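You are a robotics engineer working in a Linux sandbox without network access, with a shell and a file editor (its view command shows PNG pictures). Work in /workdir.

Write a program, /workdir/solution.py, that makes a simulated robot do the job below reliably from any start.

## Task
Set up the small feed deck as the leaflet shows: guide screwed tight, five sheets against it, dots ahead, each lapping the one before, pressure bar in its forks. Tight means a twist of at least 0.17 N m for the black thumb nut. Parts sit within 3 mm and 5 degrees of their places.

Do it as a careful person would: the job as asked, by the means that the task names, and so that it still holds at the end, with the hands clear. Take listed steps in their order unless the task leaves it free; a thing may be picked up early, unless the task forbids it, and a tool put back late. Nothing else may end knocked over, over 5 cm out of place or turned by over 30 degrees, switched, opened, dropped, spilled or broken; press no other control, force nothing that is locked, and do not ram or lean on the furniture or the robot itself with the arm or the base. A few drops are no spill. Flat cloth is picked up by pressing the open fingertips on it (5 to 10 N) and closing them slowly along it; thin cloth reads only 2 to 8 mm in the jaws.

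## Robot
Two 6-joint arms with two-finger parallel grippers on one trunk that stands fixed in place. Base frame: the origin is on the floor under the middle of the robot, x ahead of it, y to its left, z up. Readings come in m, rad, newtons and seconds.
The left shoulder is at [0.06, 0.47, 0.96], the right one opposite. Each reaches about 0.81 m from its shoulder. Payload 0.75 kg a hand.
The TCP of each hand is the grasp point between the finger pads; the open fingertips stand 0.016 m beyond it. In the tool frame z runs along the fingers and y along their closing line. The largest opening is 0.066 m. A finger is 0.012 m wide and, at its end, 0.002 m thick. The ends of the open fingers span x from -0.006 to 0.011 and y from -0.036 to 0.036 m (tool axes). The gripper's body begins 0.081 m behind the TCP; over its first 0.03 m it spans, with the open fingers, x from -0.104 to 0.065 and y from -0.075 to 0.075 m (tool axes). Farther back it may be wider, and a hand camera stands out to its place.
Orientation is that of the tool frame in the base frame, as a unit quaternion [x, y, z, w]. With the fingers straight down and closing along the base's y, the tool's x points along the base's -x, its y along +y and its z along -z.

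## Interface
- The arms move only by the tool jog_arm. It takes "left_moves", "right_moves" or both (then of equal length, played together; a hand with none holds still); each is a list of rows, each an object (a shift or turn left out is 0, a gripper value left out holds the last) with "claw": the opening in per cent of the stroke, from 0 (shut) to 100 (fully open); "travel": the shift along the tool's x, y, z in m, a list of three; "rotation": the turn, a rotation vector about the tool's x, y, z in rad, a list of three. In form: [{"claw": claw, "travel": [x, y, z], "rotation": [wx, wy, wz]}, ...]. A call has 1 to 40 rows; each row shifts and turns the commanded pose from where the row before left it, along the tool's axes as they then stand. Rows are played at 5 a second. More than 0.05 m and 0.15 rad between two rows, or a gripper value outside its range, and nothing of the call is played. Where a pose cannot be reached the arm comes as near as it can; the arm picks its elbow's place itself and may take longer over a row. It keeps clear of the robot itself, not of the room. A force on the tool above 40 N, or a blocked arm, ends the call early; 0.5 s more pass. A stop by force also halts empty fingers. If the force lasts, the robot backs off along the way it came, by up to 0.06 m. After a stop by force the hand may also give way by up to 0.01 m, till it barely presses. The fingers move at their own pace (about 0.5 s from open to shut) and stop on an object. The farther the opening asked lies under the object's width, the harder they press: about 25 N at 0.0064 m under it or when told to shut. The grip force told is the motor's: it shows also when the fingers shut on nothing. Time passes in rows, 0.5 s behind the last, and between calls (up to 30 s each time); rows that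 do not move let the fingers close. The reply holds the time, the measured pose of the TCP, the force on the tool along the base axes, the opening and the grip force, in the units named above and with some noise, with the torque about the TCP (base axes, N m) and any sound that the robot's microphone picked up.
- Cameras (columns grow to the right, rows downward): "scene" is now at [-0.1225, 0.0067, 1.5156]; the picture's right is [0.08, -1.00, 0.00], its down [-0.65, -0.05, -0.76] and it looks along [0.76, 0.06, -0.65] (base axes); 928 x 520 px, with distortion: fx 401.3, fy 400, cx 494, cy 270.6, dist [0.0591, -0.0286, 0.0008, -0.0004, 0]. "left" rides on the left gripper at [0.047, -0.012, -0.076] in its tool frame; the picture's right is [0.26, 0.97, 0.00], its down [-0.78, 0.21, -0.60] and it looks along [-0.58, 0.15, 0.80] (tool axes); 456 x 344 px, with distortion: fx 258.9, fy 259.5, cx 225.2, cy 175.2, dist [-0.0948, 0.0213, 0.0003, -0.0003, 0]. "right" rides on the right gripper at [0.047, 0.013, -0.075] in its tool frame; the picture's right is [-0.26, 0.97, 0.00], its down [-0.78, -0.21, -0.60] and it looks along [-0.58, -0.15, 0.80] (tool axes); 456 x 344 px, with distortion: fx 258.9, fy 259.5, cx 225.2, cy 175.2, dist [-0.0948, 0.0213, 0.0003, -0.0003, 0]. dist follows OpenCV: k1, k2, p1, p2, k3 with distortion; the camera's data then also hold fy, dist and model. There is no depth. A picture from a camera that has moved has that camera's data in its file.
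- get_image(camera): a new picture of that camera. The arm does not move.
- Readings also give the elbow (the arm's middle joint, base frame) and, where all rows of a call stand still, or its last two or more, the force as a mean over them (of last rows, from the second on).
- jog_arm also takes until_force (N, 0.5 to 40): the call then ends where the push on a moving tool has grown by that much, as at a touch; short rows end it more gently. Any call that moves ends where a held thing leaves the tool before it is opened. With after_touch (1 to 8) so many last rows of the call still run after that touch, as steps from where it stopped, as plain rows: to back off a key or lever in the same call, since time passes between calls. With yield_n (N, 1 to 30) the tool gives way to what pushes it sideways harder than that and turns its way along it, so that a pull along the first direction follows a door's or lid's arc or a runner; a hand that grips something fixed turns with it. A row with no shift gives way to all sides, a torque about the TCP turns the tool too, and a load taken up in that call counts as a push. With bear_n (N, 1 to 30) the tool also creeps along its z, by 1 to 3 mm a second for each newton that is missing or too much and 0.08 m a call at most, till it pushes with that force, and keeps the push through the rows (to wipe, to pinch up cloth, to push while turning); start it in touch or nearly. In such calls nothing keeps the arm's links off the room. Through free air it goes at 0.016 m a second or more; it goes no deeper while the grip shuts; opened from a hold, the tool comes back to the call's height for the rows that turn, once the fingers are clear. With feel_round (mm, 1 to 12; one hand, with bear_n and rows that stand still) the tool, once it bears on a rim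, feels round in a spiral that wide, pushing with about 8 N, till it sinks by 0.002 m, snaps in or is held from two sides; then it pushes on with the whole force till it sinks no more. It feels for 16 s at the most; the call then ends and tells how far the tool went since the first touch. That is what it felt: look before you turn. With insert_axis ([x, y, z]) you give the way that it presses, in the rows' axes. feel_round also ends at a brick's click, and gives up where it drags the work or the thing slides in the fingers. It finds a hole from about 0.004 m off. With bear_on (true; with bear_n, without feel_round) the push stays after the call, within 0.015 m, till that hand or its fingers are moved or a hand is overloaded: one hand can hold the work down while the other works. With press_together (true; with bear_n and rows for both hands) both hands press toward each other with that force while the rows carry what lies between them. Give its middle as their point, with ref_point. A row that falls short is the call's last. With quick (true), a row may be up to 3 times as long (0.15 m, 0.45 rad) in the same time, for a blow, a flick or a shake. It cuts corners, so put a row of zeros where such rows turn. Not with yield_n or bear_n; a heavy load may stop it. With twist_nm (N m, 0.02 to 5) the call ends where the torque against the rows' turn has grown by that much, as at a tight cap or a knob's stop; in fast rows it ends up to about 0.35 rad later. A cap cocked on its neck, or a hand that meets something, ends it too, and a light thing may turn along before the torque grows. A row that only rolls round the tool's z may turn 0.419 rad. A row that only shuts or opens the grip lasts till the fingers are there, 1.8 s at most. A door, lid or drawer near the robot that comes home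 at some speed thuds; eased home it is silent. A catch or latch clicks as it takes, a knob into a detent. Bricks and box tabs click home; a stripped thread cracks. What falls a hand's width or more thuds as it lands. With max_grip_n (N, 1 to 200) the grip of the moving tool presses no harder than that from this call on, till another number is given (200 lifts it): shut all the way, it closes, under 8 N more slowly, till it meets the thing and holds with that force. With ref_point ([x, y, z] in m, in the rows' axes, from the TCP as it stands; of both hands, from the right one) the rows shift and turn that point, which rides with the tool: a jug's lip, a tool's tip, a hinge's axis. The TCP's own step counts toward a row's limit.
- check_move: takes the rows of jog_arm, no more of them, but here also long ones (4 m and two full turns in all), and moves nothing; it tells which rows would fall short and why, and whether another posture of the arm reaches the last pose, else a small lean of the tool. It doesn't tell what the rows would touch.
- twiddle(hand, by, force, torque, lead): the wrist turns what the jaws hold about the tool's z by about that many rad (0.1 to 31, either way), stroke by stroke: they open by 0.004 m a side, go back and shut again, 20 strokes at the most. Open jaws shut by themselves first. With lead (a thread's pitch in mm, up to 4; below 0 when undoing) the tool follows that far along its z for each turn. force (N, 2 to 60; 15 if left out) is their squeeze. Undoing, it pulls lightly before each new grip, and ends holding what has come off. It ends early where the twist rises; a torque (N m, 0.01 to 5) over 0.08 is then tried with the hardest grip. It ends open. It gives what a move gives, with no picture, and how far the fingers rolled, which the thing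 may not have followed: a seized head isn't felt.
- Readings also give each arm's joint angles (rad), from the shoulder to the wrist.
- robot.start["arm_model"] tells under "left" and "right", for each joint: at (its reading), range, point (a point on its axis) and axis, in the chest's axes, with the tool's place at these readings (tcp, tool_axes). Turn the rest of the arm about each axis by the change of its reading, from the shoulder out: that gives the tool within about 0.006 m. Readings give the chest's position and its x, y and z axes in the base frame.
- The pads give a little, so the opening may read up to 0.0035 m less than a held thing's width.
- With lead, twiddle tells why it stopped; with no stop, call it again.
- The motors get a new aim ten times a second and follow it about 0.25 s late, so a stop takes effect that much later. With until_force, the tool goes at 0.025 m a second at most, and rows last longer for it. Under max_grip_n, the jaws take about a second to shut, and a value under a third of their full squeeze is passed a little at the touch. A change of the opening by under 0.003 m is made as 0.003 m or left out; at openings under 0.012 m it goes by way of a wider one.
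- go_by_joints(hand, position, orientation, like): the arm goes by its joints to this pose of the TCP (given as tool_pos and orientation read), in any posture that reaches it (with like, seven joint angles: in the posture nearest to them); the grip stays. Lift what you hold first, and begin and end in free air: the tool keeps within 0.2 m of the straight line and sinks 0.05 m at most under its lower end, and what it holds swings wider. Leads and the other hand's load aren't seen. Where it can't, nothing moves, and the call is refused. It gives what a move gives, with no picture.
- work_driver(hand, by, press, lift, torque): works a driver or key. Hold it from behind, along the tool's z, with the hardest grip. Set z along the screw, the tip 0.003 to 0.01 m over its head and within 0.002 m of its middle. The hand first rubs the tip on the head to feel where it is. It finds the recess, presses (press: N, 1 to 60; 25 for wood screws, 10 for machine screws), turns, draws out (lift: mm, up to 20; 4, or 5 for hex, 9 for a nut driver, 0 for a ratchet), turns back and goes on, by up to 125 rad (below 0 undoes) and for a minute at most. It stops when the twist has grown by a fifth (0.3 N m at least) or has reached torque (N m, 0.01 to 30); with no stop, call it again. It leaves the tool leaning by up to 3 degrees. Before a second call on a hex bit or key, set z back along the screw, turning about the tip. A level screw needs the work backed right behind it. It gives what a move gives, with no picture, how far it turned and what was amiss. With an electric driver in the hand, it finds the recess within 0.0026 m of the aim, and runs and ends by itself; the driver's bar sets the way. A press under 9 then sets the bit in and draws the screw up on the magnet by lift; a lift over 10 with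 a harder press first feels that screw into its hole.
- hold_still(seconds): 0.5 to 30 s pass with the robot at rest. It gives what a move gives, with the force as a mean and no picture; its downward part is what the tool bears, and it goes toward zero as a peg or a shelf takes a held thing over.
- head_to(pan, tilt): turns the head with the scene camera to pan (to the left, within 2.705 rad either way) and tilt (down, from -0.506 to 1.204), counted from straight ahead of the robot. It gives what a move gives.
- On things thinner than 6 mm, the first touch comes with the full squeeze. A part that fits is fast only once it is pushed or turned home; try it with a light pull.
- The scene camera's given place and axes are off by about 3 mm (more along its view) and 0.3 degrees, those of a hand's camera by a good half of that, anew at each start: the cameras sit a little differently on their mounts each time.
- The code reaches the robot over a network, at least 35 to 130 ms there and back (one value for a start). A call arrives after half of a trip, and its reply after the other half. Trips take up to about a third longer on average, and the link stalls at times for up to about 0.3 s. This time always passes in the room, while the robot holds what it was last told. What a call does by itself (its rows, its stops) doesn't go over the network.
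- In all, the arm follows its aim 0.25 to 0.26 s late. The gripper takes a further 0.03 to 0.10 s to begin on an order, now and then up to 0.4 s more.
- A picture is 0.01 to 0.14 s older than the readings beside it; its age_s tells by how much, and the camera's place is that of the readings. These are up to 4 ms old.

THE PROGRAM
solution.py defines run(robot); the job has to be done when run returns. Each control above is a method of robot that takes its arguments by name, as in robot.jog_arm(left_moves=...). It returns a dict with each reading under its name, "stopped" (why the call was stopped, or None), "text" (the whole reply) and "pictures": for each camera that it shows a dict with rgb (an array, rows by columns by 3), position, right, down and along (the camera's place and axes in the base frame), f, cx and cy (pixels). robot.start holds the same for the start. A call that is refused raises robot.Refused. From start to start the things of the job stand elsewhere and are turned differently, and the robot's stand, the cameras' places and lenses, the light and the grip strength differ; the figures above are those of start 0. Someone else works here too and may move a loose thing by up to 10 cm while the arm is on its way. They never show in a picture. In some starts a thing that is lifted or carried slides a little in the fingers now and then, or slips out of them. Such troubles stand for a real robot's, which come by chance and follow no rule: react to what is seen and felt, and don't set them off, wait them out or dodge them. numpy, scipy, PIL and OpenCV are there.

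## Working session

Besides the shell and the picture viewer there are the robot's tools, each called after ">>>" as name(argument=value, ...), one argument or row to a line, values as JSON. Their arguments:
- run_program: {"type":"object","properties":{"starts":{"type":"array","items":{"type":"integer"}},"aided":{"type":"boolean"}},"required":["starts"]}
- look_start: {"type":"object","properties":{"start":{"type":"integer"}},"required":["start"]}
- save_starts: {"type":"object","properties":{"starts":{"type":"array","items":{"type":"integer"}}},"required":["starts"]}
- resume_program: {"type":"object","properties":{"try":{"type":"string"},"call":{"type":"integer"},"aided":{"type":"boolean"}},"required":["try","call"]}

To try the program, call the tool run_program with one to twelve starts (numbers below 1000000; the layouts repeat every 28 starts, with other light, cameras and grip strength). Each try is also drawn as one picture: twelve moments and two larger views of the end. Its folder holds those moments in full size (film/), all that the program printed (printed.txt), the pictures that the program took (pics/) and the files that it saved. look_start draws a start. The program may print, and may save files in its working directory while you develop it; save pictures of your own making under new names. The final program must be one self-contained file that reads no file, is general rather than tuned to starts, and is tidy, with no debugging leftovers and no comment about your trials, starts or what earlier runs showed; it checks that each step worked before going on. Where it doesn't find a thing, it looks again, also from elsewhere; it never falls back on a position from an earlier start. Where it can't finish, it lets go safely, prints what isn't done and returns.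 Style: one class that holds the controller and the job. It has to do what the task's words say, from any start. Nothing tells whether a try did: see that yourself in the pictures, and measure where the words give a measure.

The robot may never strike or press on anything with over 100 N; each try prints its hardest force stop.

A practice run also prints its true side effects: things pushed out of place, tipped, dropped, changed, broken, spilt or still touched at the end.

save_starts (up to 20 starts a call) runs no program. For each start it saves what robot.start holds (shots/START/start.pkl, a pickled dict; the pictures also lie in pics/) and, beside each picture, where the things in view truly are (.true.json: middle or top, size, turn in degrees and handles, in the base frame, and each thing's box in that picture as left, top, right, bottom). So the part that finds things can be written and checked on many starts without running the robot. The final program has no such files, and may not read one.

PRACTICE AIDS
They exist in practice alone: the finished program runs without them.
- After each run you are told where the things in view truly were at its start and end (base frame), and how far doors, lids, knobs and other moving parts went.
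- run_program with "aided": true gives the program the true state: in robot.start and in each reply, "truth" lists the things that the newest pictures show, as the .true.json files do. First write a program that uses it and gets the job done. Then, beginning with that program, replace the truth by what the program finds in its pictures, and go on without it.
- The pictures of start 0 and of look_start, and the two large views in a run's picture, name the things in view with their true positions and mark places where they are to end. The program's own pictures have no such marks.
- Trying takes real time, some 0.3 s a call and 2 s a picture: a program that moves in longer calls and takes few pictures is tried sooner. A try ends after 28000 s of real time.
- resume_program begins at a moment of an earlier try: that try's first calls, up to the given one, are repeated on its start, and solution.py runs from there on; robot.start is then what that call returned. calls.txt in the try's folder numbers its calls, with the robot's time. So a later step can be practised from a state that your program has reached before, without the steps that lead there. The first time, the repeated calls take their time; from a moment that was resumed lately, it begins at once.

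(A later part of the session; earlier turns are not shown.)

```bash
cd /workdir && cat core.py shapes.py
```

```text
"""Sets up the small feed deck: guide, two thumb nuts, five lapped sheets, pressure bar.

Things are found by laying the edges of simple solid models onto the pictures. The deck serves as the landmark by
which the hands' cameras correct the arms' readings. Every step is checked, and tried anew after a setback.
"""
from types import SimpleNamespace

import cv2
import numpy as np
from scipy.optimize import linprog
from scipy.spatial.transform import Rotation

MM = 0.001
UP = np.array([0.0, 0.0, 1.0])


# ---------------------------------------------------------------- poses (4 x 4 matrices)

def turn(vector):
    return Rotation.from_rotvec(vector).as_matrix()


def turn_of(matrix):
    return Rotation.from_matrix(matrix[:3, :3]).as_rotvec()


def about(axis, angle):
    c, s = np.cos(angle), np.sin(angle)
    return np.array({'x': [[1, 0, 0], [0, c, -s], [0, s, c]], 'y': [[c, 0, s], [0, 1, 0], [-s, 0, c]],
                     'z': [[c, -s, 0], [s, c, 0], [0, 0, 1]]}[axis], float)


def frame(position=(0, 0, 0), axes=np.eye(3)):
    pose = np.eye(4)
    pose[:3, :3], pose[:3, 3] = axes, position
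    return pose


def inverse(pose):
    return frame(-pose[:3, :3].T @ pose[:3, 3], pose[:3, :3].T)


def carry(pose, points):
    return np.asarray(points) @ pose[:3, :3].T + pose[:3, 3]


def shifted(pose, shift):
    return frame(shift) @ pose


def nudged(pose, step, pivot):
    """The pose shifted by step[:3] and turned by step[3:] about a point, all in the outer axes."""
    axes = turn(step[3:])
    return frame(pivot + step[:3] - axes @ pivot, axes) @ pose


def moves_about(pivot, shifts, turns):
    moves = np.tile(np.eye(4), (len(shifts), 1, 1))
    moves[:, :3, :3] = turn(turns)
    moves[:, :3, 3] = pivot + shifts - moves[:, :3, :3] @ pivot
    return moves


def gap(pose, target):
    """Shift and turn, in the outer axes, that take a pose to a target."""
    return np.r_[target[:3, 3] - pose[:3, 3], turn_of(target[:3, :3] @ pose[:3, :3].T)]


def yaw_of(pose):
    return np.arctan2(pose[1, 0], pose[0, 0])


def is_level(pose):
    return pose[2, 2] > 0.99


def unit(vectors):
    return vectors / np.maximum(np.linalg.norm(vectors, axis=-1, keepdims=True), 1e-12)


def without_roll(pose):
    """The pose, turned about its own x till its y is level."""
    across = unit(np.cross(UP, pose[:3, 0]))
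    return frame(pose[:3, 3], np.c_[pose[:3, 0], across, np.cross(pose[:3, 0], across)])


# ---------------------------------------------------------------- shapes and their edges

def box(x, y, z, stuff):
    low, high = np.sort(np.array([x, y, z], float)).T * MM
    return SimpleNamespace(low=low, high=high, axis=None, stuff=stuff)


def rod(axis, middle, radius, span, stuff):
    """A cylinder along one of the axes; middle holds its other two coordinates."""
    limits = [(m - radius, m + radius) for m in middle]
    limits.insert(axis, span)
    solid = box(*limits, stuff)
    solid.axis = axis
    return solid


def edges_of(solid, eye, spacing):
    """Points along the edges and the outline of a solid, with their directions."""
    points, tangents = [], []
    size, middle = solid.high - solid.low, (solid.high + solid.low) / 2

    def line(start, axis):
        count = int(size[axis] / spacing + 0.37) + 1
        along = np.eye(3)[axis]
        points.append(start + np.outer(((np.arange(count) + 0.5) / count - 0.5) * size[axis], along))
        tangents.append(np.tile(along, (count, 1)))

    if solid.axis is None:
        for axis in range(3):
            for signs in ((1, 1), (1, -1), (-1, 1), (-1, -1)):
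                line(middle + np.insert(signs, axis, 0) * size / 2, axis)
    else:
        u, v, w = np.roll(np.eye(3), -solid.axis - 1, 0)
        radius = size @ u / 2
        count = int(9 * radius / spacing + 0.37) + 8
        angles = np.arange(count)[:, None] * 2 * np.pi / count
        for side in (-0.5, 0.5):
            points.append(middle + side * size * w + radius * (np.cos(angles) * u + np.sin(angles) * v))
            tangents.append(np.cos(angles) * v - np.sin(angles) * u)
        a, b = (eye - middle) @ u, (eye - middle) @ v
        for side in (-1, 1):
            angle = np.arctan2(b, a) + side * np.arccos(min(1.0, radius / max(np.hypot(a, b), 1e-9)))
            line(middle + radius * (np.cos(angle) * u + np.sin(angle) * v), solid.axis)
    return np.vstack(points), np.vstack(tangents)


def outline_of(solids, spacing):
    return np.vstack([edges_of(solid, UP, spacing)[0] for solid in solids])


def underside_of(solids):
    """Points on the faces of a part that look down, a little in from its ends and sides."""
    halves = np.abs(outline_of(solids, 1.0)[:, :2]).max(0) - 2.5 * MM
    sweeps = [np.linspace(-half, half, 2 * int(half / (4 * MM)) + 3) for half in halves]
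    grid = np.stack(np.meshgrid(*sweeps, [0.0]), -1)
    eye = -20 * UP
    rays = unit(grid.reshape(-1, 3) - eye)
    depth = cast([(solids, np.eye(4))], eye, rays)[0]
    return eye + depth[depth < np.inf, None] * rays[depth < np.inf]


def cast(bodies, eye, rays):
    """For each ray the nearest hit: distance, number of the solid, and how much its face looks up."""
    nearest = np.full(len(rays), np.inf)
    which, rise = np.full(len(rays), -1), np.zeros(len(rays))
    number = 0
    for solids, pose in bodies:
        origin, local = carry(inverse(pose), eye), rays @ pose[:3, :3]
        local = np.asfortranarray(np.where(np.abs(local) < 1e-9, 1e-9, local))
        for solid in solids:
            first, second = (solid.low - origin) / local, (solid.high - origin) / local
            enter, leave = np.minimum(first, second), np.maximum(first, second)
            hit = np.flatnonzero((enter.max(1) < np.minimum(leave.min(1), nearest)) & (leave.min(1) > 0))
            enter, leave, ray = enter[hit], leave[hit], local[hit]
            if solid.axis is None:
                near, far = enter.max(1), leave.min(1)
                normal = -np.sign(ray) * (enter == near[:, None])
            else:
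                across = 1 - np.eye(3)[solid.axis]
                offset, flat = (origin - (solid.low + solid.high) / 2) * across, ray * across
                radius = ((solid.high - solid.low) * across).max() / 2
                a, b = (flat ** 2).sum(1), flat @ offset
                root = np.sqrt(np.maximum(b * b - a * (offset @ offset - radius ** 2), 0))
                mantle = (-b - root) / a
                near, far = np.maximum(mantle, enter[:, solid.axis]), np.minimum((root - b) / a, leave[:, solid.axis])
                normal = np.where((near == mantle)[:, None], (offset + near[:, None] * flat) / radius,
                                  -np.sign(ray) * (1 - across))
            real = (near < far) & (near < nearest[hit]) & (near > 0)
            hit = hit[real]
            nearest[hit], which[hit], rise[hit] = near[real], number, normal[real] @ pose[2, :3]
            number += 1
    return nearest, which, rise


def screened(bodies, eye, points):
    """Which points some bodies hide from an eye."""
    return cast(bodies, eye, unit(points - eye))[0] < np.linalg.norm(points - eye, axis=1)


def tops_under(bodies, points):
    """How high the topmost of some bodies reaches at each of these places."""
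    eye = points.mean(0) + 20 * UP
    rays = unit(points - eye)
    return eye[2] + cast(bodies, eye, rays)[0] * rays[:, 2]


def distances(bodies, points):
    """How far each point lies outside the nearest of the bodies; below 0 inside."""
    nearest = np.full(len(points), np.inf)
    for solids, pose in bodies:
        low, high = np.array([s.low for s in solids]), np.array([s.high for s in solids])
        offsets = np.abs(carry(inverse(pose), points)[:, None] - (low + high) / 2)
        across = np.array([np.zeros(3) if s.axis is None else 1 - np.eye(3)[s.axis] for s in solids])
        radii = np.linalg.norm(offsets * across, axis=-1, keepdims=True)
        beyond = np.where(across > 0, radii, offsets) - (high - low) / 2
        outside = np.sqrt((np.maximum(beyond, 0) ** 2 * (1 - across / 2)).sum(-1))
        nearest = np.minimum(nearest, (outside + np.minimum(beyond.max(-1), 0)).min(1))
    return nearest


# ---------------------------------------------------------------- pictures

# Two convex pieces that cover a finger: x, distance outward from the pad, z (tool axes, mm).
FINGER = ([(7, 0, 17), (-5, 0, 17), (7, 2, 17), (-5, 2, 17),
           (27, 0, -47), (25, 19, -45), (-17, 0, -66), (-17, 20, -66)],
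          [(25, 2, -43), (25, 27, -43), (30, 2, -50), (30, 27, -50),
           (24, 2, -62), (24, 27, -62), (-15, 2, -66), (-15, 27, -66)])


def make_view(picture, pose=None):
    """A picture with its lens and the camera's pose (x to the right, y down, z ahead)."""
    if pose is None:
        axes = np.array([picture['right'], picture['down'], picture['along']]).T
        pose = frame(picture['position'], Rotation.from_matrix(axes).as_matrix())
    rgb = np.asarray(picture['rgb'], np.float32)
    return SimpleNamespace(rgb=rgb, smooth=cv2.GaussianBlur(rgb, (0, 0), 0.6), pose=pose, hidden=[], blurred={},
                           focal=np.array([picture['f'], picture.get('fy', picture['f'])]),
                           centre=np.array([picture['cx'], picture['cy']]),
                           dist=np.asarray(picture.get('dist', np.zeros(5)), float))


def hide_fingers(view, mount, opening):
    """Marks the part of a hand camera's picture that the fingers take up."""
    for piece in FINGER:
        for side in (-1, 1):
            corners = np.array(piece) * MM
            corners[:, 1] = side * (corners[:, 1] + opening / 2)
            local = carry(inverse(mount), corners)
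            hull = cv2.convexHull(np.float32(local[:, :2] / np.maximum(local[:, 2:], 0.003)))[:, 0]
            sides = unit(np.roll(hull, -1, 0) - hull)
            outward = np.c_[sides[:, 1], -sides[:, 0]]
            view.hidden.append((outward, (outward * hull).sum(1)))


def lens(view, flat):
    """Pixels of points on the camera's plane z = 1."""
    k1, k2, p1, p2, k3 = view.dist
    x, y = flat[..., 0], flat[..., 1]
    r2 = np.minimum(x * x + y * y, 3.0)
    gain = 1 + r2 * (k1 + r2 * (k2 + r2 * k3))
    bent = np.stack([x * gain + 2 * p1 * x * y + p2 * (r2 + 2 * x * x),
                     y * gain + p1 * (r2 + 2 * y * y) + 2 * p2 * x * y], -1)
    return bent * view.focal + view.centre


def flatten(view, points):
    local = carry(inverse(view.pose), points)
    return local[..., :2] / np.maximum(local[..., 2:], 1e-4)


def project(view, points):
    return lens(view, flatten(view, points))


def in_sight(view, points, margin=4):
    """Which points lie in the picture and beside the fingers; all in front, where hidden is None."""
    flat = flatten(view, points)
    if view.hidden is None:
        return (flat ** 2).sum(-1) < 2.6
    pixels = lens(view, flat)
    seen = (np.all((pixels > margin) & (pixels < np.array(view.rgb.shape[1::-1]) - 1 - margin), -1)
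            & ((flat ** 2).sum(-1) < 2.6))
    for outward, limits in view.hidden:
        seen &= (flat @ outward.T - limits).max(-1) > (margin + 2) / view.focal[0]
    return seen


def covered(view):
    """The pixels that the fingers take up."""
    rows, columns = view.rgb.shape[:2]
    bent = (np.stack(np.meshgrid(np.arange(0, columns, 4), np.arange(0, rows, 4)), -1) + 1.5 - view.centre) / view.focal
    flat = bent / (1 + view.dist[0] * (bent ** 2).sum(-1, keepdims=True))
    mask = np.zeros(flat.shape[:2], bool)
    for outward, limits in view.hidden:
        mask |= (flat @ outward.T - limits).max(-1) < 4 / view.focal[0]
    return cv2.resize(np.uint8(mask), (columns, rows), interpolation=cv2.INTER_NEAREST) > 0


def sample(image, pixels):
    spots = np.float32(pixels).reshape(len(pixels), -1, 2)
    values = cv2.remap(image, spots[..., 0], spots[..., 1], cv2.INTER_LINEAR, borderMode=cv2.BORDER_REPLICATE)
    return values.reshape(pixels.shape[:-1] + image.shape[2:])


def expected_edges(view, fitted, others, spacing):
    """The edges of some bodies that should show in a view, with the colours on their two sides."""
    eye, bodies = view.pose[:3, 3], fitted + others
    parts, number = [], 0
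    for solids, pose in fitted:
        local_eye = carry(inverse(pose), eye)
        for solid in solids:
            points, tangents = edges_of(solid, local_eye, spacing)
            parts.append((carry(pose, points), tangents @ pose[:3, :3].T, np.full(len(points), number)))
            number += 1
    points, tangents, owner = (np.concatenate(column) for column in zip(*parts))
    keep = in_sight(view, points)
    points, tangents, owner = points[keep], tangents[keep], owner[keep]
    rays, distance = unit(points - eye), np.linalg.norm(points - eye, axis=1)
    across = unit(np.cross(tangents, rays))
    depth, which, rise = (a.reshape(2, -1) for a in cast(
        bodies, eye, np.vstack([rays + across * 0.9 / view.focal[0], rays - across * 0.9 / view.focal[0]])))
    stuffs = np.array([s.stuff for solids, _ in bodies for s in solids] + ['any'])
    shade = np.where(stuffs[which] == 'alu', 0.9, 0.62 + 0.38 * np.clip(rise, 0, 1))
    colours = np.array([COLOURS[stuff] for stuff in stuffs], float)[which] * shade[..., None]
    slack = 8 * distance / view.focal[0]
    keep = (np.any((which == owner) & (np.abs(depth - distance) < slack), 0) & np.all(depth > distance - slack, 0)
            & (np.linalg.norm(np.log(colours[0] / colours[1]), axis=1) > 0.4)
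            & (np.linalg.norm(np.cross(tangents, rays), axis=1) > 0.25))
    points, tangents, across = points[keep], tangents[keep], across[keep]
    pixels = project(view, points)
    along = unit(project(view, points + 1e-4 * tangents) - pixels)
    normals = np.c_[-along[:, 1], along[:, 0]]
    normals *= np.sign(((project(view, points + 1e-4 * across) - pixels) * normals).sum(1))[:, None]
    return SimpleNamespace(points=points, tangents=tangents, across=across, pixels=pixels, normals=normals,
                           outer=colours[0][keep], inner=colours[1][keep])


def likeness(ratio, wanted):
    """How well a step in log colour fits the expected one, from 0 to 1."""
    size, wanted_size = np.linalg.norm(ratio, axis=-1), np.linalg.norm(wanted, axis=-1)
    cosine = (ratio * wanted).sum(-1) / np.maximum(size * wanted_size, 1e-6)
    share = size / wanted_size
    return np.clip((cosine - 0.6) / 0.3, 0, 1) * np.clip(np.minimum(2.2 * share - 0.2, 4.5 - share), 0, 1)


def find_edges(view, edges, reach):
    """How far along its normal each expected edge lies in the picture, and how sure that is."""
    steps = np.arange(-reach - 2, reach + 2.1, 0.5)
    along = np.c_[-edges.normals[:, 1], edges.normals[:, 0]]
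    lines = edges.pixels[:, None] + steps[:, None] * edges.normals[:, None]
    profile = sum(sample(view.smooth, lines + side * along[:, None]) for side in (-0.8, 0, 0.8)) / 3
    wanted = np.log((edges.outer + 8) / (edges.inner + 8))[:, None]
    fit = likeness(np.log((profile[:, 6:] + 8) / (profile[:, :-6] + 8)), wanted)[:, 1:-1]
    slope = np.einsum('nkc,nc->nk', profile[:, 4:-2] - profile[:, 2:-4], unit(edges.outer - edges.inner))
    before, here, after = slope[:, :-2], slope[:, 1:-1], slope[:, 2:]
    steps = steps[4:-4]
    score = fit * ((here >= before) & (here > after) & (here > 1.5))
    strength = here * score
    score = score * np.sqrt(np.maximum(strength, 0) / np.maximum(strength.max(1, keepdims=True), 1e-6))
    best = np.argmax(score * (1 - 0.5 * (steps / reach) ** 2), 1)
    pick = np.arange(len(best)), best
    shift = 0.25 * (before[pick] - after[pick]) / np.minimum(before[pick] - 2 * here[pick] + after[pick], -1e-6)
    return steps[best] + np.clip(shift, -0.25, 0.25), score[pick]


def edge_slopes(view, edges, pivot):
    """How each edge moves along its normal when its body is shifted, or turned about a point."""
    pull = np.stack([((project(view, edges.points + 1e-5 * axis) - edges.pixels) * edges.normals).sum(1) / 1e-5
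                     for axis in np.eye(3)], 1)
    return np.c_[pull, np.cross(edges.points - pivot, pull)]


def edge_votes(view, edges, moves, width):
    """For each of many moves (4 x 4) of the expected edges, how well the picture agrees, from 0 to 1."""
    few = np.linspace(0, len(edges.points) - 1, min(200, len(edges.points))).astype(int)
    if width not in view.blurred:
        view.blurred[width] = np.log(cv2.GaussianBlur(view.rgb, (0, 0), 0.45 * width) + 8), np.float32(~covered(view))
    image, free = view.blurred[width]
    wanted = 0.8 * np.log((edges.outer[few] + 8) / (edges.inner[few] + 8))
    distance = np.linalg.norm(edges.points[few] - view.pose[:3, 3], axis=1)
    span = edges.across[few] * distance[:, None] * width / view.focal[0]
    points = np.float32(np.vstack([edges.points[few] + span, edges.points[few] - span]))
    rows, columns = view.rgb.shape[:2]
    votes = []
    for chunk in np.array_split(np.float32(inverse(view.pose) @ moves), 1 + len(moves) // 1000):
        local = points @ chunk[:, :3, :3].transpose(0, 2, 1) + chunk[:, None, :3, 3]
        pixels = lens(view, local[..., :2] / np.maximum(local[..., 2:], 0.01))
        outer, inner = np.split(sample(image, pixels), 2, 1)
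        seen = sample(free, pixels) * np.all((pixels > 0) & (pixels < (columns - 1, rows - 1)), -1)
        seen = np.minimum(*np.split(seen, 2, 1))
        agreement = np.clip(1 - np.linalg.norm(outer - inner - wanted, axis=-1) / np.linalg.norm(wanted, axis=1), 0, 1)
        votes.append((agreement * seen).sum(1) / np.maximum(seen.sum(1), 0.7 * len(few)))
    return np.concatenate(votes)


def fit_edges(view, fitted, others, pivot, spread, reaches=(6, 4, 2.5, 2), spacing=3 * MM, step=None, along=False):
    """The shift and turn about a point that lay the edges of some bodies onto those in the picture.

    spread is the covariance of that step before the picture is taken into account. With along,
    the other bodies move too, as when it is the camera whose pose is in doubt.
    """
    step = np.zeros(6) if step is None else step.copy()
    stiffness = np.linalg.inv(spread)
    for reach in reaches:
        moved, rest = ([(solids, nudged(pose, step, pivot)) for solids, pose in group] for group in (fitted, others))
        edges = expected_edges(view, moved, rest if along else others, spacing)
        if len(edges.points) < 8:
            return SimpleNamespace(step=step, spread=spread, share=0.0, count=0, good=[])
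        offsets, sureness = find_edges(view, edges, reach)
        slopes = edge_slopes(view, edges, pivot + step[:3])
        change = np.zeros(6)
        for scale in reach * np.array([1.2, 0.9, 0.7, 0.6, 0.5]):
            misses = offsets - slopes @ change
            weights = sureness / (1 + (misses / (0.6 * scale)) ** 2) ** 2
            weights = weights / (0.5 ** 2 * max(1.0, weights.sum() / 40))
            firmness = slopes.T @ (slopes * weights[:, None]) + stiffness
            change = np.linalg.solve(firmness, slopes.T @ (weights * offsets) - stiffness @ step)
        step = np.r_[step[:3] + change[:3], turn_of(turn(change[3:]) @ turn(step[3:]))]
    good = (sureness > 0.25) & (np.abs(offsets - slopes @ change) < 1.2)
    return SimpleNamespace(step=step, spread=np.linalg.inv(firmness), share=good.mean(), count=int(good.sum()),
                           good=good, edges=edges)


def search_aim(view, fitted, others, angle):
    """The turn about the camera, up to this angle, that lays some bodies roughly onto the picture."""
    edges = expected_edges(view, fitted, others, 6 * MM)
    if len(edges.points) < 8:
        return np.zeros(3)
    sweeps = [np.arange(-int(angle / pace), int(angle / pace) + 1) * pace for pace in (0.012, 0.012, 0.03)]
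    turns = np.stack(np.meshgrid(*sweeps), -1).reshape(-1, 3) @ view.pose[:3, :3].T
    turns = turns[np.linalg.norm(turns, axis=1) < 1.15 * angle]
    votes = edge_votes(view, edges, moves_about(view.pose[:3, 3], np.zeros_like(turns), turns), 3.0)
    return turns[np.argmax(votes * (1 - 0.1 * (turns ** 2).sum(1) / angle ** 2))]


def is_near(view, pose):
    return np.linalg.norm(pose[:3, 3] - view.pose[:3, 3]) < 0.5


def search_level(view, solids, pose, ground, span, yaws, taken=(), width=None):
    """The better poses, each with its vote, of a thing that may have been shifted level by up to span, and turned.

    Its middle lies neither on nor behind any of the bodies in taken.
    """
    origin, width = pose[:3, 3], width or (3.0 if is_near(view, pose) else 1.5)
    pace = 1.1 * width * np.linalg.norm(origin - view.pose[:3, 3]) / view.focal[0]
    sweeps = [np.arange(-int(extent / pace), int(extent / pace) + 1) * pace for extent in span]
    shifts = np.stack(np.meshgrid(*sweeps, [0.0]), -1).reshape(-1, 3)
    middles = origin + shifts
    shifts = shifts[(distances(taken, middles) > 6 * MM) & (np.abs(flatten(view, middles)) < 1.3).all(1)
                    & ~screened(taken, view.pose[:3, 3], middles + 0.01 * UP)]
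    bare = SimpleNamespace(**{**vars(view), 'hidden': None})
    found = []
    for yaw in yaws if len(shifts) else ():
        turned = nudged(pose, np.r_[0, 0, 0, 0, 0, yaw], origin)
        edges = expected_edges(bare, [(solids, turned)], ground, 4 * MM)
        if len(edges.points) >= 8:
            votes = edge_votes(view, edges, moves_about(origin, shifts, np.zeros_like(shifts)), width)
            found += [(votes[i], shifted(turned, shifts[i])) for i in np.argsort(-votes)[:1 + len(votes) // 50]]
    return found


def likeliest(found, count):
    """Of some poses with their votes, the best that lie apart."""
    picked = []
    for _, pose in sorted(found, key=lambda pair: -pair[0]):
        if len(picked) < count and all(np.linalg.norm(pose[:3, 3] - other[:3, 3]) > 0.022 for other in picked):
            picked.append(pose)
    return picked


# ---------------------------------------------------------------- the parts (mm, in their own frames)

# Colours under neutral light; only their ratios count. 'any' makes no edges.
COLOURS = dict(bed=(215, 205, 200), belt=(58, 80, 50), blue=(22, 80, 160), stop=(66, 58, 56), mat=(108, 120, 102),
               steel=(70, 68, 66), red=(195, 60, 55), alu=(160, 155, 150), nut=(42, 40, 40), paper=(236, 225, 205),
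               dot=(145, 35, 32), rubber=(75, 42, 32), brass=(170, 128, 50), black=(12, 12, 12), any=(np.nan,) * 3)

# Deck: origin on the board under its middle, x along the feed, y to the left.
BED, BELT, STUD_TOP, FORK_TOP = 37.0, 41.1, 55.0, 75.0
STUDS = ((47.4, 90), (-77.6, 90))
TAILS = tuple(73.1 - 45 * i for i in range(5))
FORK_X = 107.3
DECK = ([box((-115, 141.5), (-117.5, 117.5), (22, BED), 'bed'),
         box((128.4, 138.4), (-115.6, 45.6), (BED, 48.7), 'stop'),
         box((-144.3, -138.7), (-130, 130), (3, 22.8), 'blue'),
         rod(1, (-124, BED - 11), 11, (-117.5, 117.5), 'any')]
        + [box((-122, 128.4), (y - 9.95, y + 9.95), (BED, BELT), 'belt') for y in (32, 0, -60, -92)]
        + [box((-138.7, 145.2), (side * 117.5, side * 130.2), (3, BED), 'blue') for side in (1, -1)]
        + [box((95.9, 118.6), (side * 112.5, side * 129.5), (BED, FORK_TOP), 'blue') for side in (1, -1)]
        + [rod(2, stud, 2.95, (BED, STUD_TOP), 'steel') for stud in STUDS]
        + [box((x - 0.8, x + 0.8), (-117.5, -110.5), (BED, BED + 0.05), 'red') for x in TAILS])
DECK_BLOCK = [box((-144.3, 145.2), (-130.2, 130.2), (0, BED), 'any')]

# The board, and the table under it.
BOARD = [box((-175, 385), (-400, 400), (-6, 0), 'mat'), box((-2000, 2000), (-2000, 2000), (-40, -6), 'any')]

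# Guide: origin under its middle, the wall on its right. On the bed, the wall's shadow blurs its edges.
WALL_Y, WALL_TOP, PLATE = -26.0, 21.0, 3.0
HOLES = ((45, 11.5), (-80, 11.5))
GUIDE = ([box((-109.8, 109.8), (-24.5, 27.4), (0, PLATE), 'alu'),
          box((-109.8, 109.8), (-27.4, -24.5), (0, WALL_TOP), 'alu')]
         + [rod(2, hole, 3.5, (PLATE, PLATE + 0.05), 'belt') for hole in HOLES])
FITTED_GUIDE = [GUIDE[0], box((-109.8, 109.8), (-27.4, -24.5), (0, WALL_TOP), 'any')]

# Nut: origin in the middle of its underside.
NUT_HEIGHT = 14.0
NUT = [rod(2, (0, 0), 12, (4.3, NUT_HEIGHT), 'nut'), rod(2, (0, 0), 7, (0, 4.3), 'nut'),
       rod(2, (0, 0), 3.35, (NUT_HEIGHT, NUT_HEIGHT + 0.05), 'black')]

# Sheet: origin in the middle of its underside, x along it, the dots on its left.
SHEET_THICKNESS, SHEET_HALF_WIDTH = 2.6, 27.2
SHEET = ([box((-80.2, 80.2), (-SHEET_HALF_WIDTH, SHEET_HALF_WIDTH), (0, SHEET_THICKNESS), 'paper')]
         + [rod(2, (x, 17), 4.1, (SHEET_THICKNESS, SHEET_THICKNESS + 0.05), 'dot') for x in (-57, -19, 19, 57)])
STAND = [box((x - 4, x + 4), (-18, 18), (0, 8.6), 'any') for x in (-55, 55)]

# Bar: origin in the middle of its shaft, x along it toward the short end.
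BAR = ([rod(0, (0, 0), 4, (-122, 122), 'steel')]
       + [rod(0, (0, 0), 21.5, (x - 5, x + 5), 'rubber') for x in (0, 60)]
       + [rod(0, (0, 0), 8, (x - 9, x + 9), 'brass') for x in (0, 60)])

# The room: about how high the board lies, and the plate that the arms stand on (base frame, m).
TABLE_HEIGHT = 0.74
PLATE_FRONT, PLATE_TOP = 0.18, 0.828
ARM_PLATE = [box((-300, 1000 * PLATE_FRONT), (-610, 610), (780, 1000 * PLATE_TOP), 'any')], np.eye(4)

# Leaflet: it leans back from this pose in the deck's frame.
LEAFLET = [box((0, 20), (-212, 212), (0, 330), 'paper')], frame([0.182, 0, 0], about('y', 0.63))

# Where the parts belong on the deck (mm), how much thread a nut runs down, and twists for it (N m).
SHEET_Y, SHEET_STEP = -29.8, 45.0
THREAD, SNUG, TIGHT, AMPLE = 6.3, 0.13, 0.18, 0.37
STAGING_COST, CLEARLY = 4.0, 0.13
ATTEMPTS, REPEATS = 14, 6
WHOLE_BOARD = (0.22, 0.45)
```

```bash
cd /workdir && cat arm.py kinds.py
```

```text
# ---------------------------------------------------------------- the arms

DOWN = np.diag([-1.0, 1.0, -1.0])
FULL_OPENING = 0.066
PAD = np.array([2, 0, 10]) * MM
WRIST_REACH = 0.594
JOINT_LOW = np.array([-3.0, -1.75, 0.3, -2.0, 0.25, -2.95])
JOINT_HIGH = np.array([3.0, 1.19, 2.95, 2.0, 2.12, 2.95])
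JOINT_PLAY = np.array([0.0045, 0.011, 0.0075, 0.003, 0.003, 0.008])
SAG = np.array([0, -0.02, -0.006, 0, 0, 0])
JOINT_LEVER = np.array([0.5, 0.55, 0.35, 0.2, 0.2, 0.06])

# Lines on the outline of an open finger (tool axes, mm): for the one farther from the camera, and the nearer one.
OUTLINE = ((((-2.86, 33, 12), (-14.17, 33, -42)), ((0, 33, 16.42), (7, 33, 16.41)),
            ((9.3, 33.24, 13), (17.2, 48.86, -25))),
           (((-1.62, 33, 12), (-6.46, 33, -42)), ((0, 33, 15.39), (7, 33, 15.05)),
            ((9.3, 34.63, 13), (17.2, 50.14, -25))))


def shoulder_of(side):
    return np.array([0.06, -0.47 * side, 0.96])


def forward(side, joints):
    """The tool's pose at these joint angles, and how it shifts and turns with each of them."""
    shoulder = shoulder_of(side)
    upper = about('z', side * joints[0]) @ about('y', joints[1])
    fore = upper @ about('y', joints[2])
    rolled = fore @ about('z', side * joints[3])
    hand = rolled @ about('y', joints[4]) @ about('z', side * joints[5])
    elbow = shoulder + upper @ [0.06, 0, 0.3]
    wrist = elbow + 0.3 * fore[:, 2]
    tool = wrist + 0.2 * hand[:, 2]
    axes = np.array([side * UP, upper[:, 1], upper[:, 1], side * fore[:, 2], rolled[:, 1], side * hand[:, 2]])
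    levers = tool - np.array([shoulder, shoulder, elbow, wrist, wrist, wrist])
    return frame(tool, hand), np.c_[np.cross(axes, levers), axes].T


def wrist_of(side, pose):
    return pose[:3, 3] - 0.2 * pose[:3, 2] - shoulder_of(side)


def joints_for(side, pose):
    wrist, upper, crank = wrist_of(side, pose), np.hypot(0.3, 0.06), np.arctan2(0.06, 0.3)
    heading = np.arctan2(wrist[1], wrist[0])
    bend = np.arccos(np.clip((wrist @ wrist - upper ** 2 - 0.09) / (0.6 * upper), -1, 1))
    lean = np.arctan2(np.hypot(*wrist[:2]), wrist[2]) - np.arctan2(0.3 * np.sin(bend), upper + 0.3 * np.cos(bend))
    hand = (about('z', heading) @ about('y', lean + bend)).T @ pose[:3, :3]
    return np.array([side * heading, lean - crank, bend + crank, side * np.arctan2(hand[1, 2], hand[0, 2]),
                     np.arccos(np.clip(hand[2, 2], -1, 1)), side * np.arctan2(hand[2, 1], -hand[2, 0])])


def drawn_in(side, pose, limit):
    """The pose, moved level toward the shoulder as far as needed to reach it."""
    wrist = wrist_of(side, pose)
    excess = np.hypot(*wrist[:2]) - np.sqrt(limit ** 2 - wrist[2] ** 2)
    return shifted(pose, -max(excess, 0) * unit(wrist * [1, 1, 0]))


def tool_axes(heading, pitch=0.0, roll=0.0):
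    """Fingers down, then pitched ahead and rolled to the left, for a hand that faces this heading."""
    return about('z', heading) @ about('x', roll) @ about('y', -pitch) @ DOWN


def way_out(tool):
    """The direction nearest to straight up in which the fingers slide off what is between them."""
    return unit(UP - tool[2, 1] * tool[:3, 1])


def between(start, end, pace, turn_pace=0.12):
    """Poses at even steps on the straight way to the end."""
    step = gap(start, end)
    count = int(max(np.linalg.norm(step[:3]) / pace, np.linalg.norm(step[3:]) / turn_pace)) + 1
    return [nudged(start, step * (i + 1) / count, start[:3, 3]) for i in range(count)]


def hand_points(opening):
    """Points on the hand (tool axes), and how far each should keep from things."""
    points = []
    for z in (16, 12, 8, 3, -3, -10, -18, -28, -38, -48, -58, -66):
        back, front = np.interp(-z, (-16, 66), (-5, -17)), np.interp(-z, (-16, 25, 50, 66), (9, 18, 30, 24))
        thickness = np.interp(-z, (-16, 25, 45), (2, 16, 27))
        points += [(x, side * (opening / MM / 2 + y), z) for x in (back, (back + front) / 2, front)
                   for y in (0, thickness) for side in (-1, 1)]
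    points += [(x, y, z) for x in (-30, 0, 30) for y in np.arange(-75, 76, 15) for z in (-81, -100)]
    points += [(x, y, z) for x in (-104, -70, 48, 65) for y in (-30, -10, 10, 30) for z in (-81, -111)]
    points += [(x, y, z) for x in (-35, 35) for y in (-35, 35) for z in (-140, -170, -200)]
    points = np.array(points) * MM
    return points, np.interp(-points[:, 2], (-0.016, 0.02, 0.08), (0.8 * MM, 3 * MM, 6 * MM))


OPEN_HAND = hand_points(FULL_OPENING)[0]
SHUT_TIPS = np.array([(x, side * (2 + 0.34 * up), 16 - up) for up in np.arange(0, 12, 0.5) for side in (-1, 1)
                      for x in np.linspace(-5 - 0.15 * up, 9 + 0.22 * up, 21)]) * MM


def grip_at(x, y, floor, heading, pitch):
    """The tool's pose with the pads at a place (mm) and the fingertips down to a level; angles in degrees."""
    axes = tool_axes(np.radians(heading), np.radians(pitch))
    height = floor + 6 * abs(axes[2, 2]) + 7 * abs(axes[2, 0])
    return frame(np.array([x, y, height]) * MM - axes @ PAD, axes)


def outline_edges(view, tool, near_side):
    """The open fingers' outline as expected edges."""
    points, pixels, normals = [], [], []
    for side in (-1, 1):
        middle = project(view, carry(tool, np.array([5, 36 * side, -5]) * MM))
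        for ends, count in zip(OUTLINE[int(side == near_side)], (16, 5, 12)):
            line = carry(tool, np.linspace(*np.array(ends) * [1, side, 1] * MM, count))
            spots = project(view, line)
            normal = unit(np.gradient(spots, axis=0))[:, ::-1] * [-1, 1]
            points.append(line), pixels.append(spots)
            normals.append(normal * np.sign(((spots - middle) * normal).sum()))
    shade = np.ones((sum(map(len, points)), 3))
    return SimpleNamespace(points=np.vstack(points), pixels=np.vstack(pixels), normals=np.vstack(normals),
                           outer=110 * shade, inner=30 * shade)


def mount_from_fingers(views, mount):
    """Where the camera truly sits on the tool, from pictures that show the open fingers."""
    mount = mount.copy()
    for reach in (14, 10, 6, 4, 3, 2):
        firmness, pull = np.eye(3) / (3 * MM) ** 2, np.zeros(3)
        for view in views:
            view = SimpleNamespace(**{**vars(view), 'pose': mount})
            edges = outline_edges(view, np.eye(4), np.sign(mount[1, 3]))
            offsets, sureness = find_edges(view, edges, reach)
            slopes = edge_slopes(view, edges, np.zeros(3))[:, :3]
            weights = sureness / (1 + (offsets / (0.5 * reach)) ** 2) ** 2 * (edges.pixels[:, 1] < len(view.rgb) - 5)
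            firmness += slopes.T @ (slopes * weights[:, None])
            pull += slopes.T @ (weights * offsets)
        mount[:3, 3] -= np.linalg.solve(firmness, pull)
    return mount


# ---------------------------------------------------------------- how each kind of part is held and put down

def spread_of(level, height, tilt, yaw):
    """Covariance of a pose from its likely errors in mm and degrees."""
    return np.diag(np.r_[np.array([level, level, height]) * MM, np.radians([tilt, tilt, yaw])] ** 2)


def pose_at(x, y, z, yaw=0.0):
    """A level pose from mm and degrees."""
    return frame(np.array([x, y, z]) * MM, about('z', np.radians(yaw)))


def turned_ways(axis, degrees, price):
    """Turns of a part about one of its own axes, each with its cost."""
    return [(price * (angle / 45) ** 2, frame(axes=about(axis, np.radians(angle)))) for angle in degrees]


def raised_ways(lifts, rolls):
    """Poses from which a sheet may be let go: lifted a little, and with its front edge tipped up."""
    rear = np.array([0, -SHEET_HALF_WIDTH * MM, 0])
    return [(lift / 8 + (roll / 13) ** 2, nudged(np.eye(4), np.r_[0, 0, lift * MM, np.radians(roll), 0, 0], rear))
            for lift in lifts for roll in rolls]


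# grips: where the tool may hold the part; ways and releases: how else the part may be posed at its pick and its
# place; stages: where on the deck it may be put down between two grips; play: how it may sit in the fingers;
# limits: how far it may be seen off its place (along its x, y and z in mm, turned in degrees); twins: other poses
# in which it looks much the same; shows: the least share of its edges that a hand's camera finds.
AS_IT_IS = turned_ways('z', [0], 0)
ANY_HEADING = turned_ways('z', range(-135, 136, 15), 0.02)
BAR_LYING = frame([0, 0, 22 * MM], about('y', -0.044))
KINDS = SimpleNamespace(
    guide=SimpleNamespace(
        name='guide', solids=GUIDE, fitted=FITTED_GUIDE, lying=pose_at(0, 0, 0.5), round=False, limits=(4, 4, 3, 2.5),
        twins=[pose_at(0, 0, 0, 180)], shows=0.55,
        width=3 * MM, opening=26 * MM, shut=0.0, release=20 * MM, force=200, play=(1, 0.5, 0.6, 3, 1, 0.7),
        grips=[((pitch / 35) ** 2 + (x / 25) ** 2, grip_at(x, WALL_Y, PLATE + 3, 0, pitch))
               for x in (0, -15, -30) for pitch in (0, 10, 20, 30, 38, 45, -12, -25)],
        ways=AS_IT_IS, releases=AS_IT_IS, stages=[pose_at(-5, y, BELT) for y in (-30, 16, -76)]),
    nut=SimpleNamespace(
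        name='nut', solids=NUT, fitted=NUT, lying=pose_at(0, 0, 0.5), round=True, limits=(4, 4, 3, 180),
        twins=[], shows=0.5,
        width=24.2 * MM, opening=40 * MM, shut=0.0, release=34 * MM, force=200, play=(1.5, 0.5, 0.4, 0.3, 0.5, 0.3),
        grips=[((pitch / 22) ** 2, grip_at(1, 0, 3.5, 0, pitch)) for pitch in (0, 10, 20, 28, 35, 42, 48, -15, -30)],
        ways=ANY_HEADING, releases=ANY_HEADING, stages=[pose_at(-90, y, BELT) for y in (32, 0, -60, -92)]),
    sheet=SimpleNamespace(
        name='sheet', solids=SHEET, fitted=SHEET, lying=pose_at(0, 0, 8.8), round=False, limits=(2.2, 2.2, 2.5, 3.5),
        twins=[pose_at(0, 0, 0, 180), pose_at(38, 0, 0), pose_at(-38, 0, 0)], shows=0.55,
        width=54.4 * MM, opening=FULL_OPENING, shut=47 * MM, release=FULL_OPENING, force=8, play=(2, 1, 1.5, 1, 2, 1),
        grips=[((pitch / 40) ** 2 + (x / 35) ** 2, grip_at(x * way, 0, -2.5, 90 - 90 * way, pitch))
               for way in (1, -1) for x in (0, -10, -28, -45, -66, 10, 28) for pitch in (0, 12, 22, 32, 40, -15)]
        + [(8 + (pitch / 25) ** 2 + (x / 25) ** 2, grip_at(x * way, 0, 1.5, 90 - 90 * way, pitch))
           for way in (1, -1) for x in (0, -20) for pitch in (0, 12, 22, 32, 40)],
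        ways=AS_IT_IS, releases=raised_ways((2, 4.5, 7, 10), (0, 5, 10, 15, 20)),
        stages=[pose_at(x, y, BELT, -90) for x in (-100, -55) for y in (-36, -45)]),
    bar=SimpleNamespace(
        name='bar', solids=BAR, fitted=BAR, lying=BAR_LYING, round=False, limits=(2.2, 4.5, 3, 1.5),
        twins=[pose_at(60, 0, 0, 180), pose_at(60, 0, 0), pose_at(-60, 0, 0)], shows=0.42,
        width=8 * MM, opening=24 * MM, shut=0.0, release=20 * MM, force=200, play=(2, 0.5, 1.5, 0.3, 3, 0.7),
        grips=[((pitch / 30) ** 2 + abs(x - 30) / 100, grip_at(x + 0.25 * pitch * way, 0, -9, 90 - 90 * way, pitch))
               for way in (1, -1) for x in (30, -28) for pitch in (0, 10, 20, -10, -20, -28)],
        ways=turned_ways('x', (0, 15, -15, 30, -30), 2), releases=turned_ways('x', range(-48, 49, 8), 1.5),
        stages=[pose_at(-40, y, 0) @ BAR_LYING for y in (-230, -290)]))
GUIDE_PLACE, BAR_PLACE = pose_at(2.4, 78.5, BED), pose_at(FORK_X, 0, 66, -90)

# Grips for turning a nut: the tool's pitch (degrees), and how high its tips stay over the nut's underside (mm).
STROKE_GRIPS = ([(pitch, 3.5) for pitch in (0, 10, 18, 25, 31, 37, 43, 48, 52, 56)]
                + [(pitch, 6) for pitch in (39, 42, 45, 48)])

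# How the shut fingertips may stand at the edge of a part that they push along x: the origin is on its top, and they
# reach down by some mm. And how they may stand over the top of a part that they drag.
PUSH_GAP = 4 * MM
PUSH_TIPS = [((pitch / 30) ** 2 + abs(np.cos(np.radians(heading))) + 4 * shallow, grip_at(0, 0, floor, heading, pitch))
             for heading in range(-180, 180, 30) for pitch in (0, 14, 26, 36, 45, 53)
             for shallow, floor in enumerate((-4.6, -3.0, -1.6))]
DRAG_TIPS = [((pitch / 30) ** 2, grip_at(0, 0, 5, heading, pitch))
             for heading in (0, 45, -45, 90, -90) for pitch in (0, 15, 30, 42, -15)]


def misfit(kind, pose, place):
    """How far a part lies from its place, as a share of its limits."""
    axes = 1 if kind is KINDS.bar else 3
    turned = np.arccos(np.clip((pose[:3, :axes] * place[:3, :axes]).sum(0).min(), -1, 1))
    shares = np.r_[carry(inverse(place), pose[:3, 3]) / MM, np.degrees(turned)] / kind.limits
    return max(np.hypot(*shares[:2]), *np.abs(shares[2:]))
```

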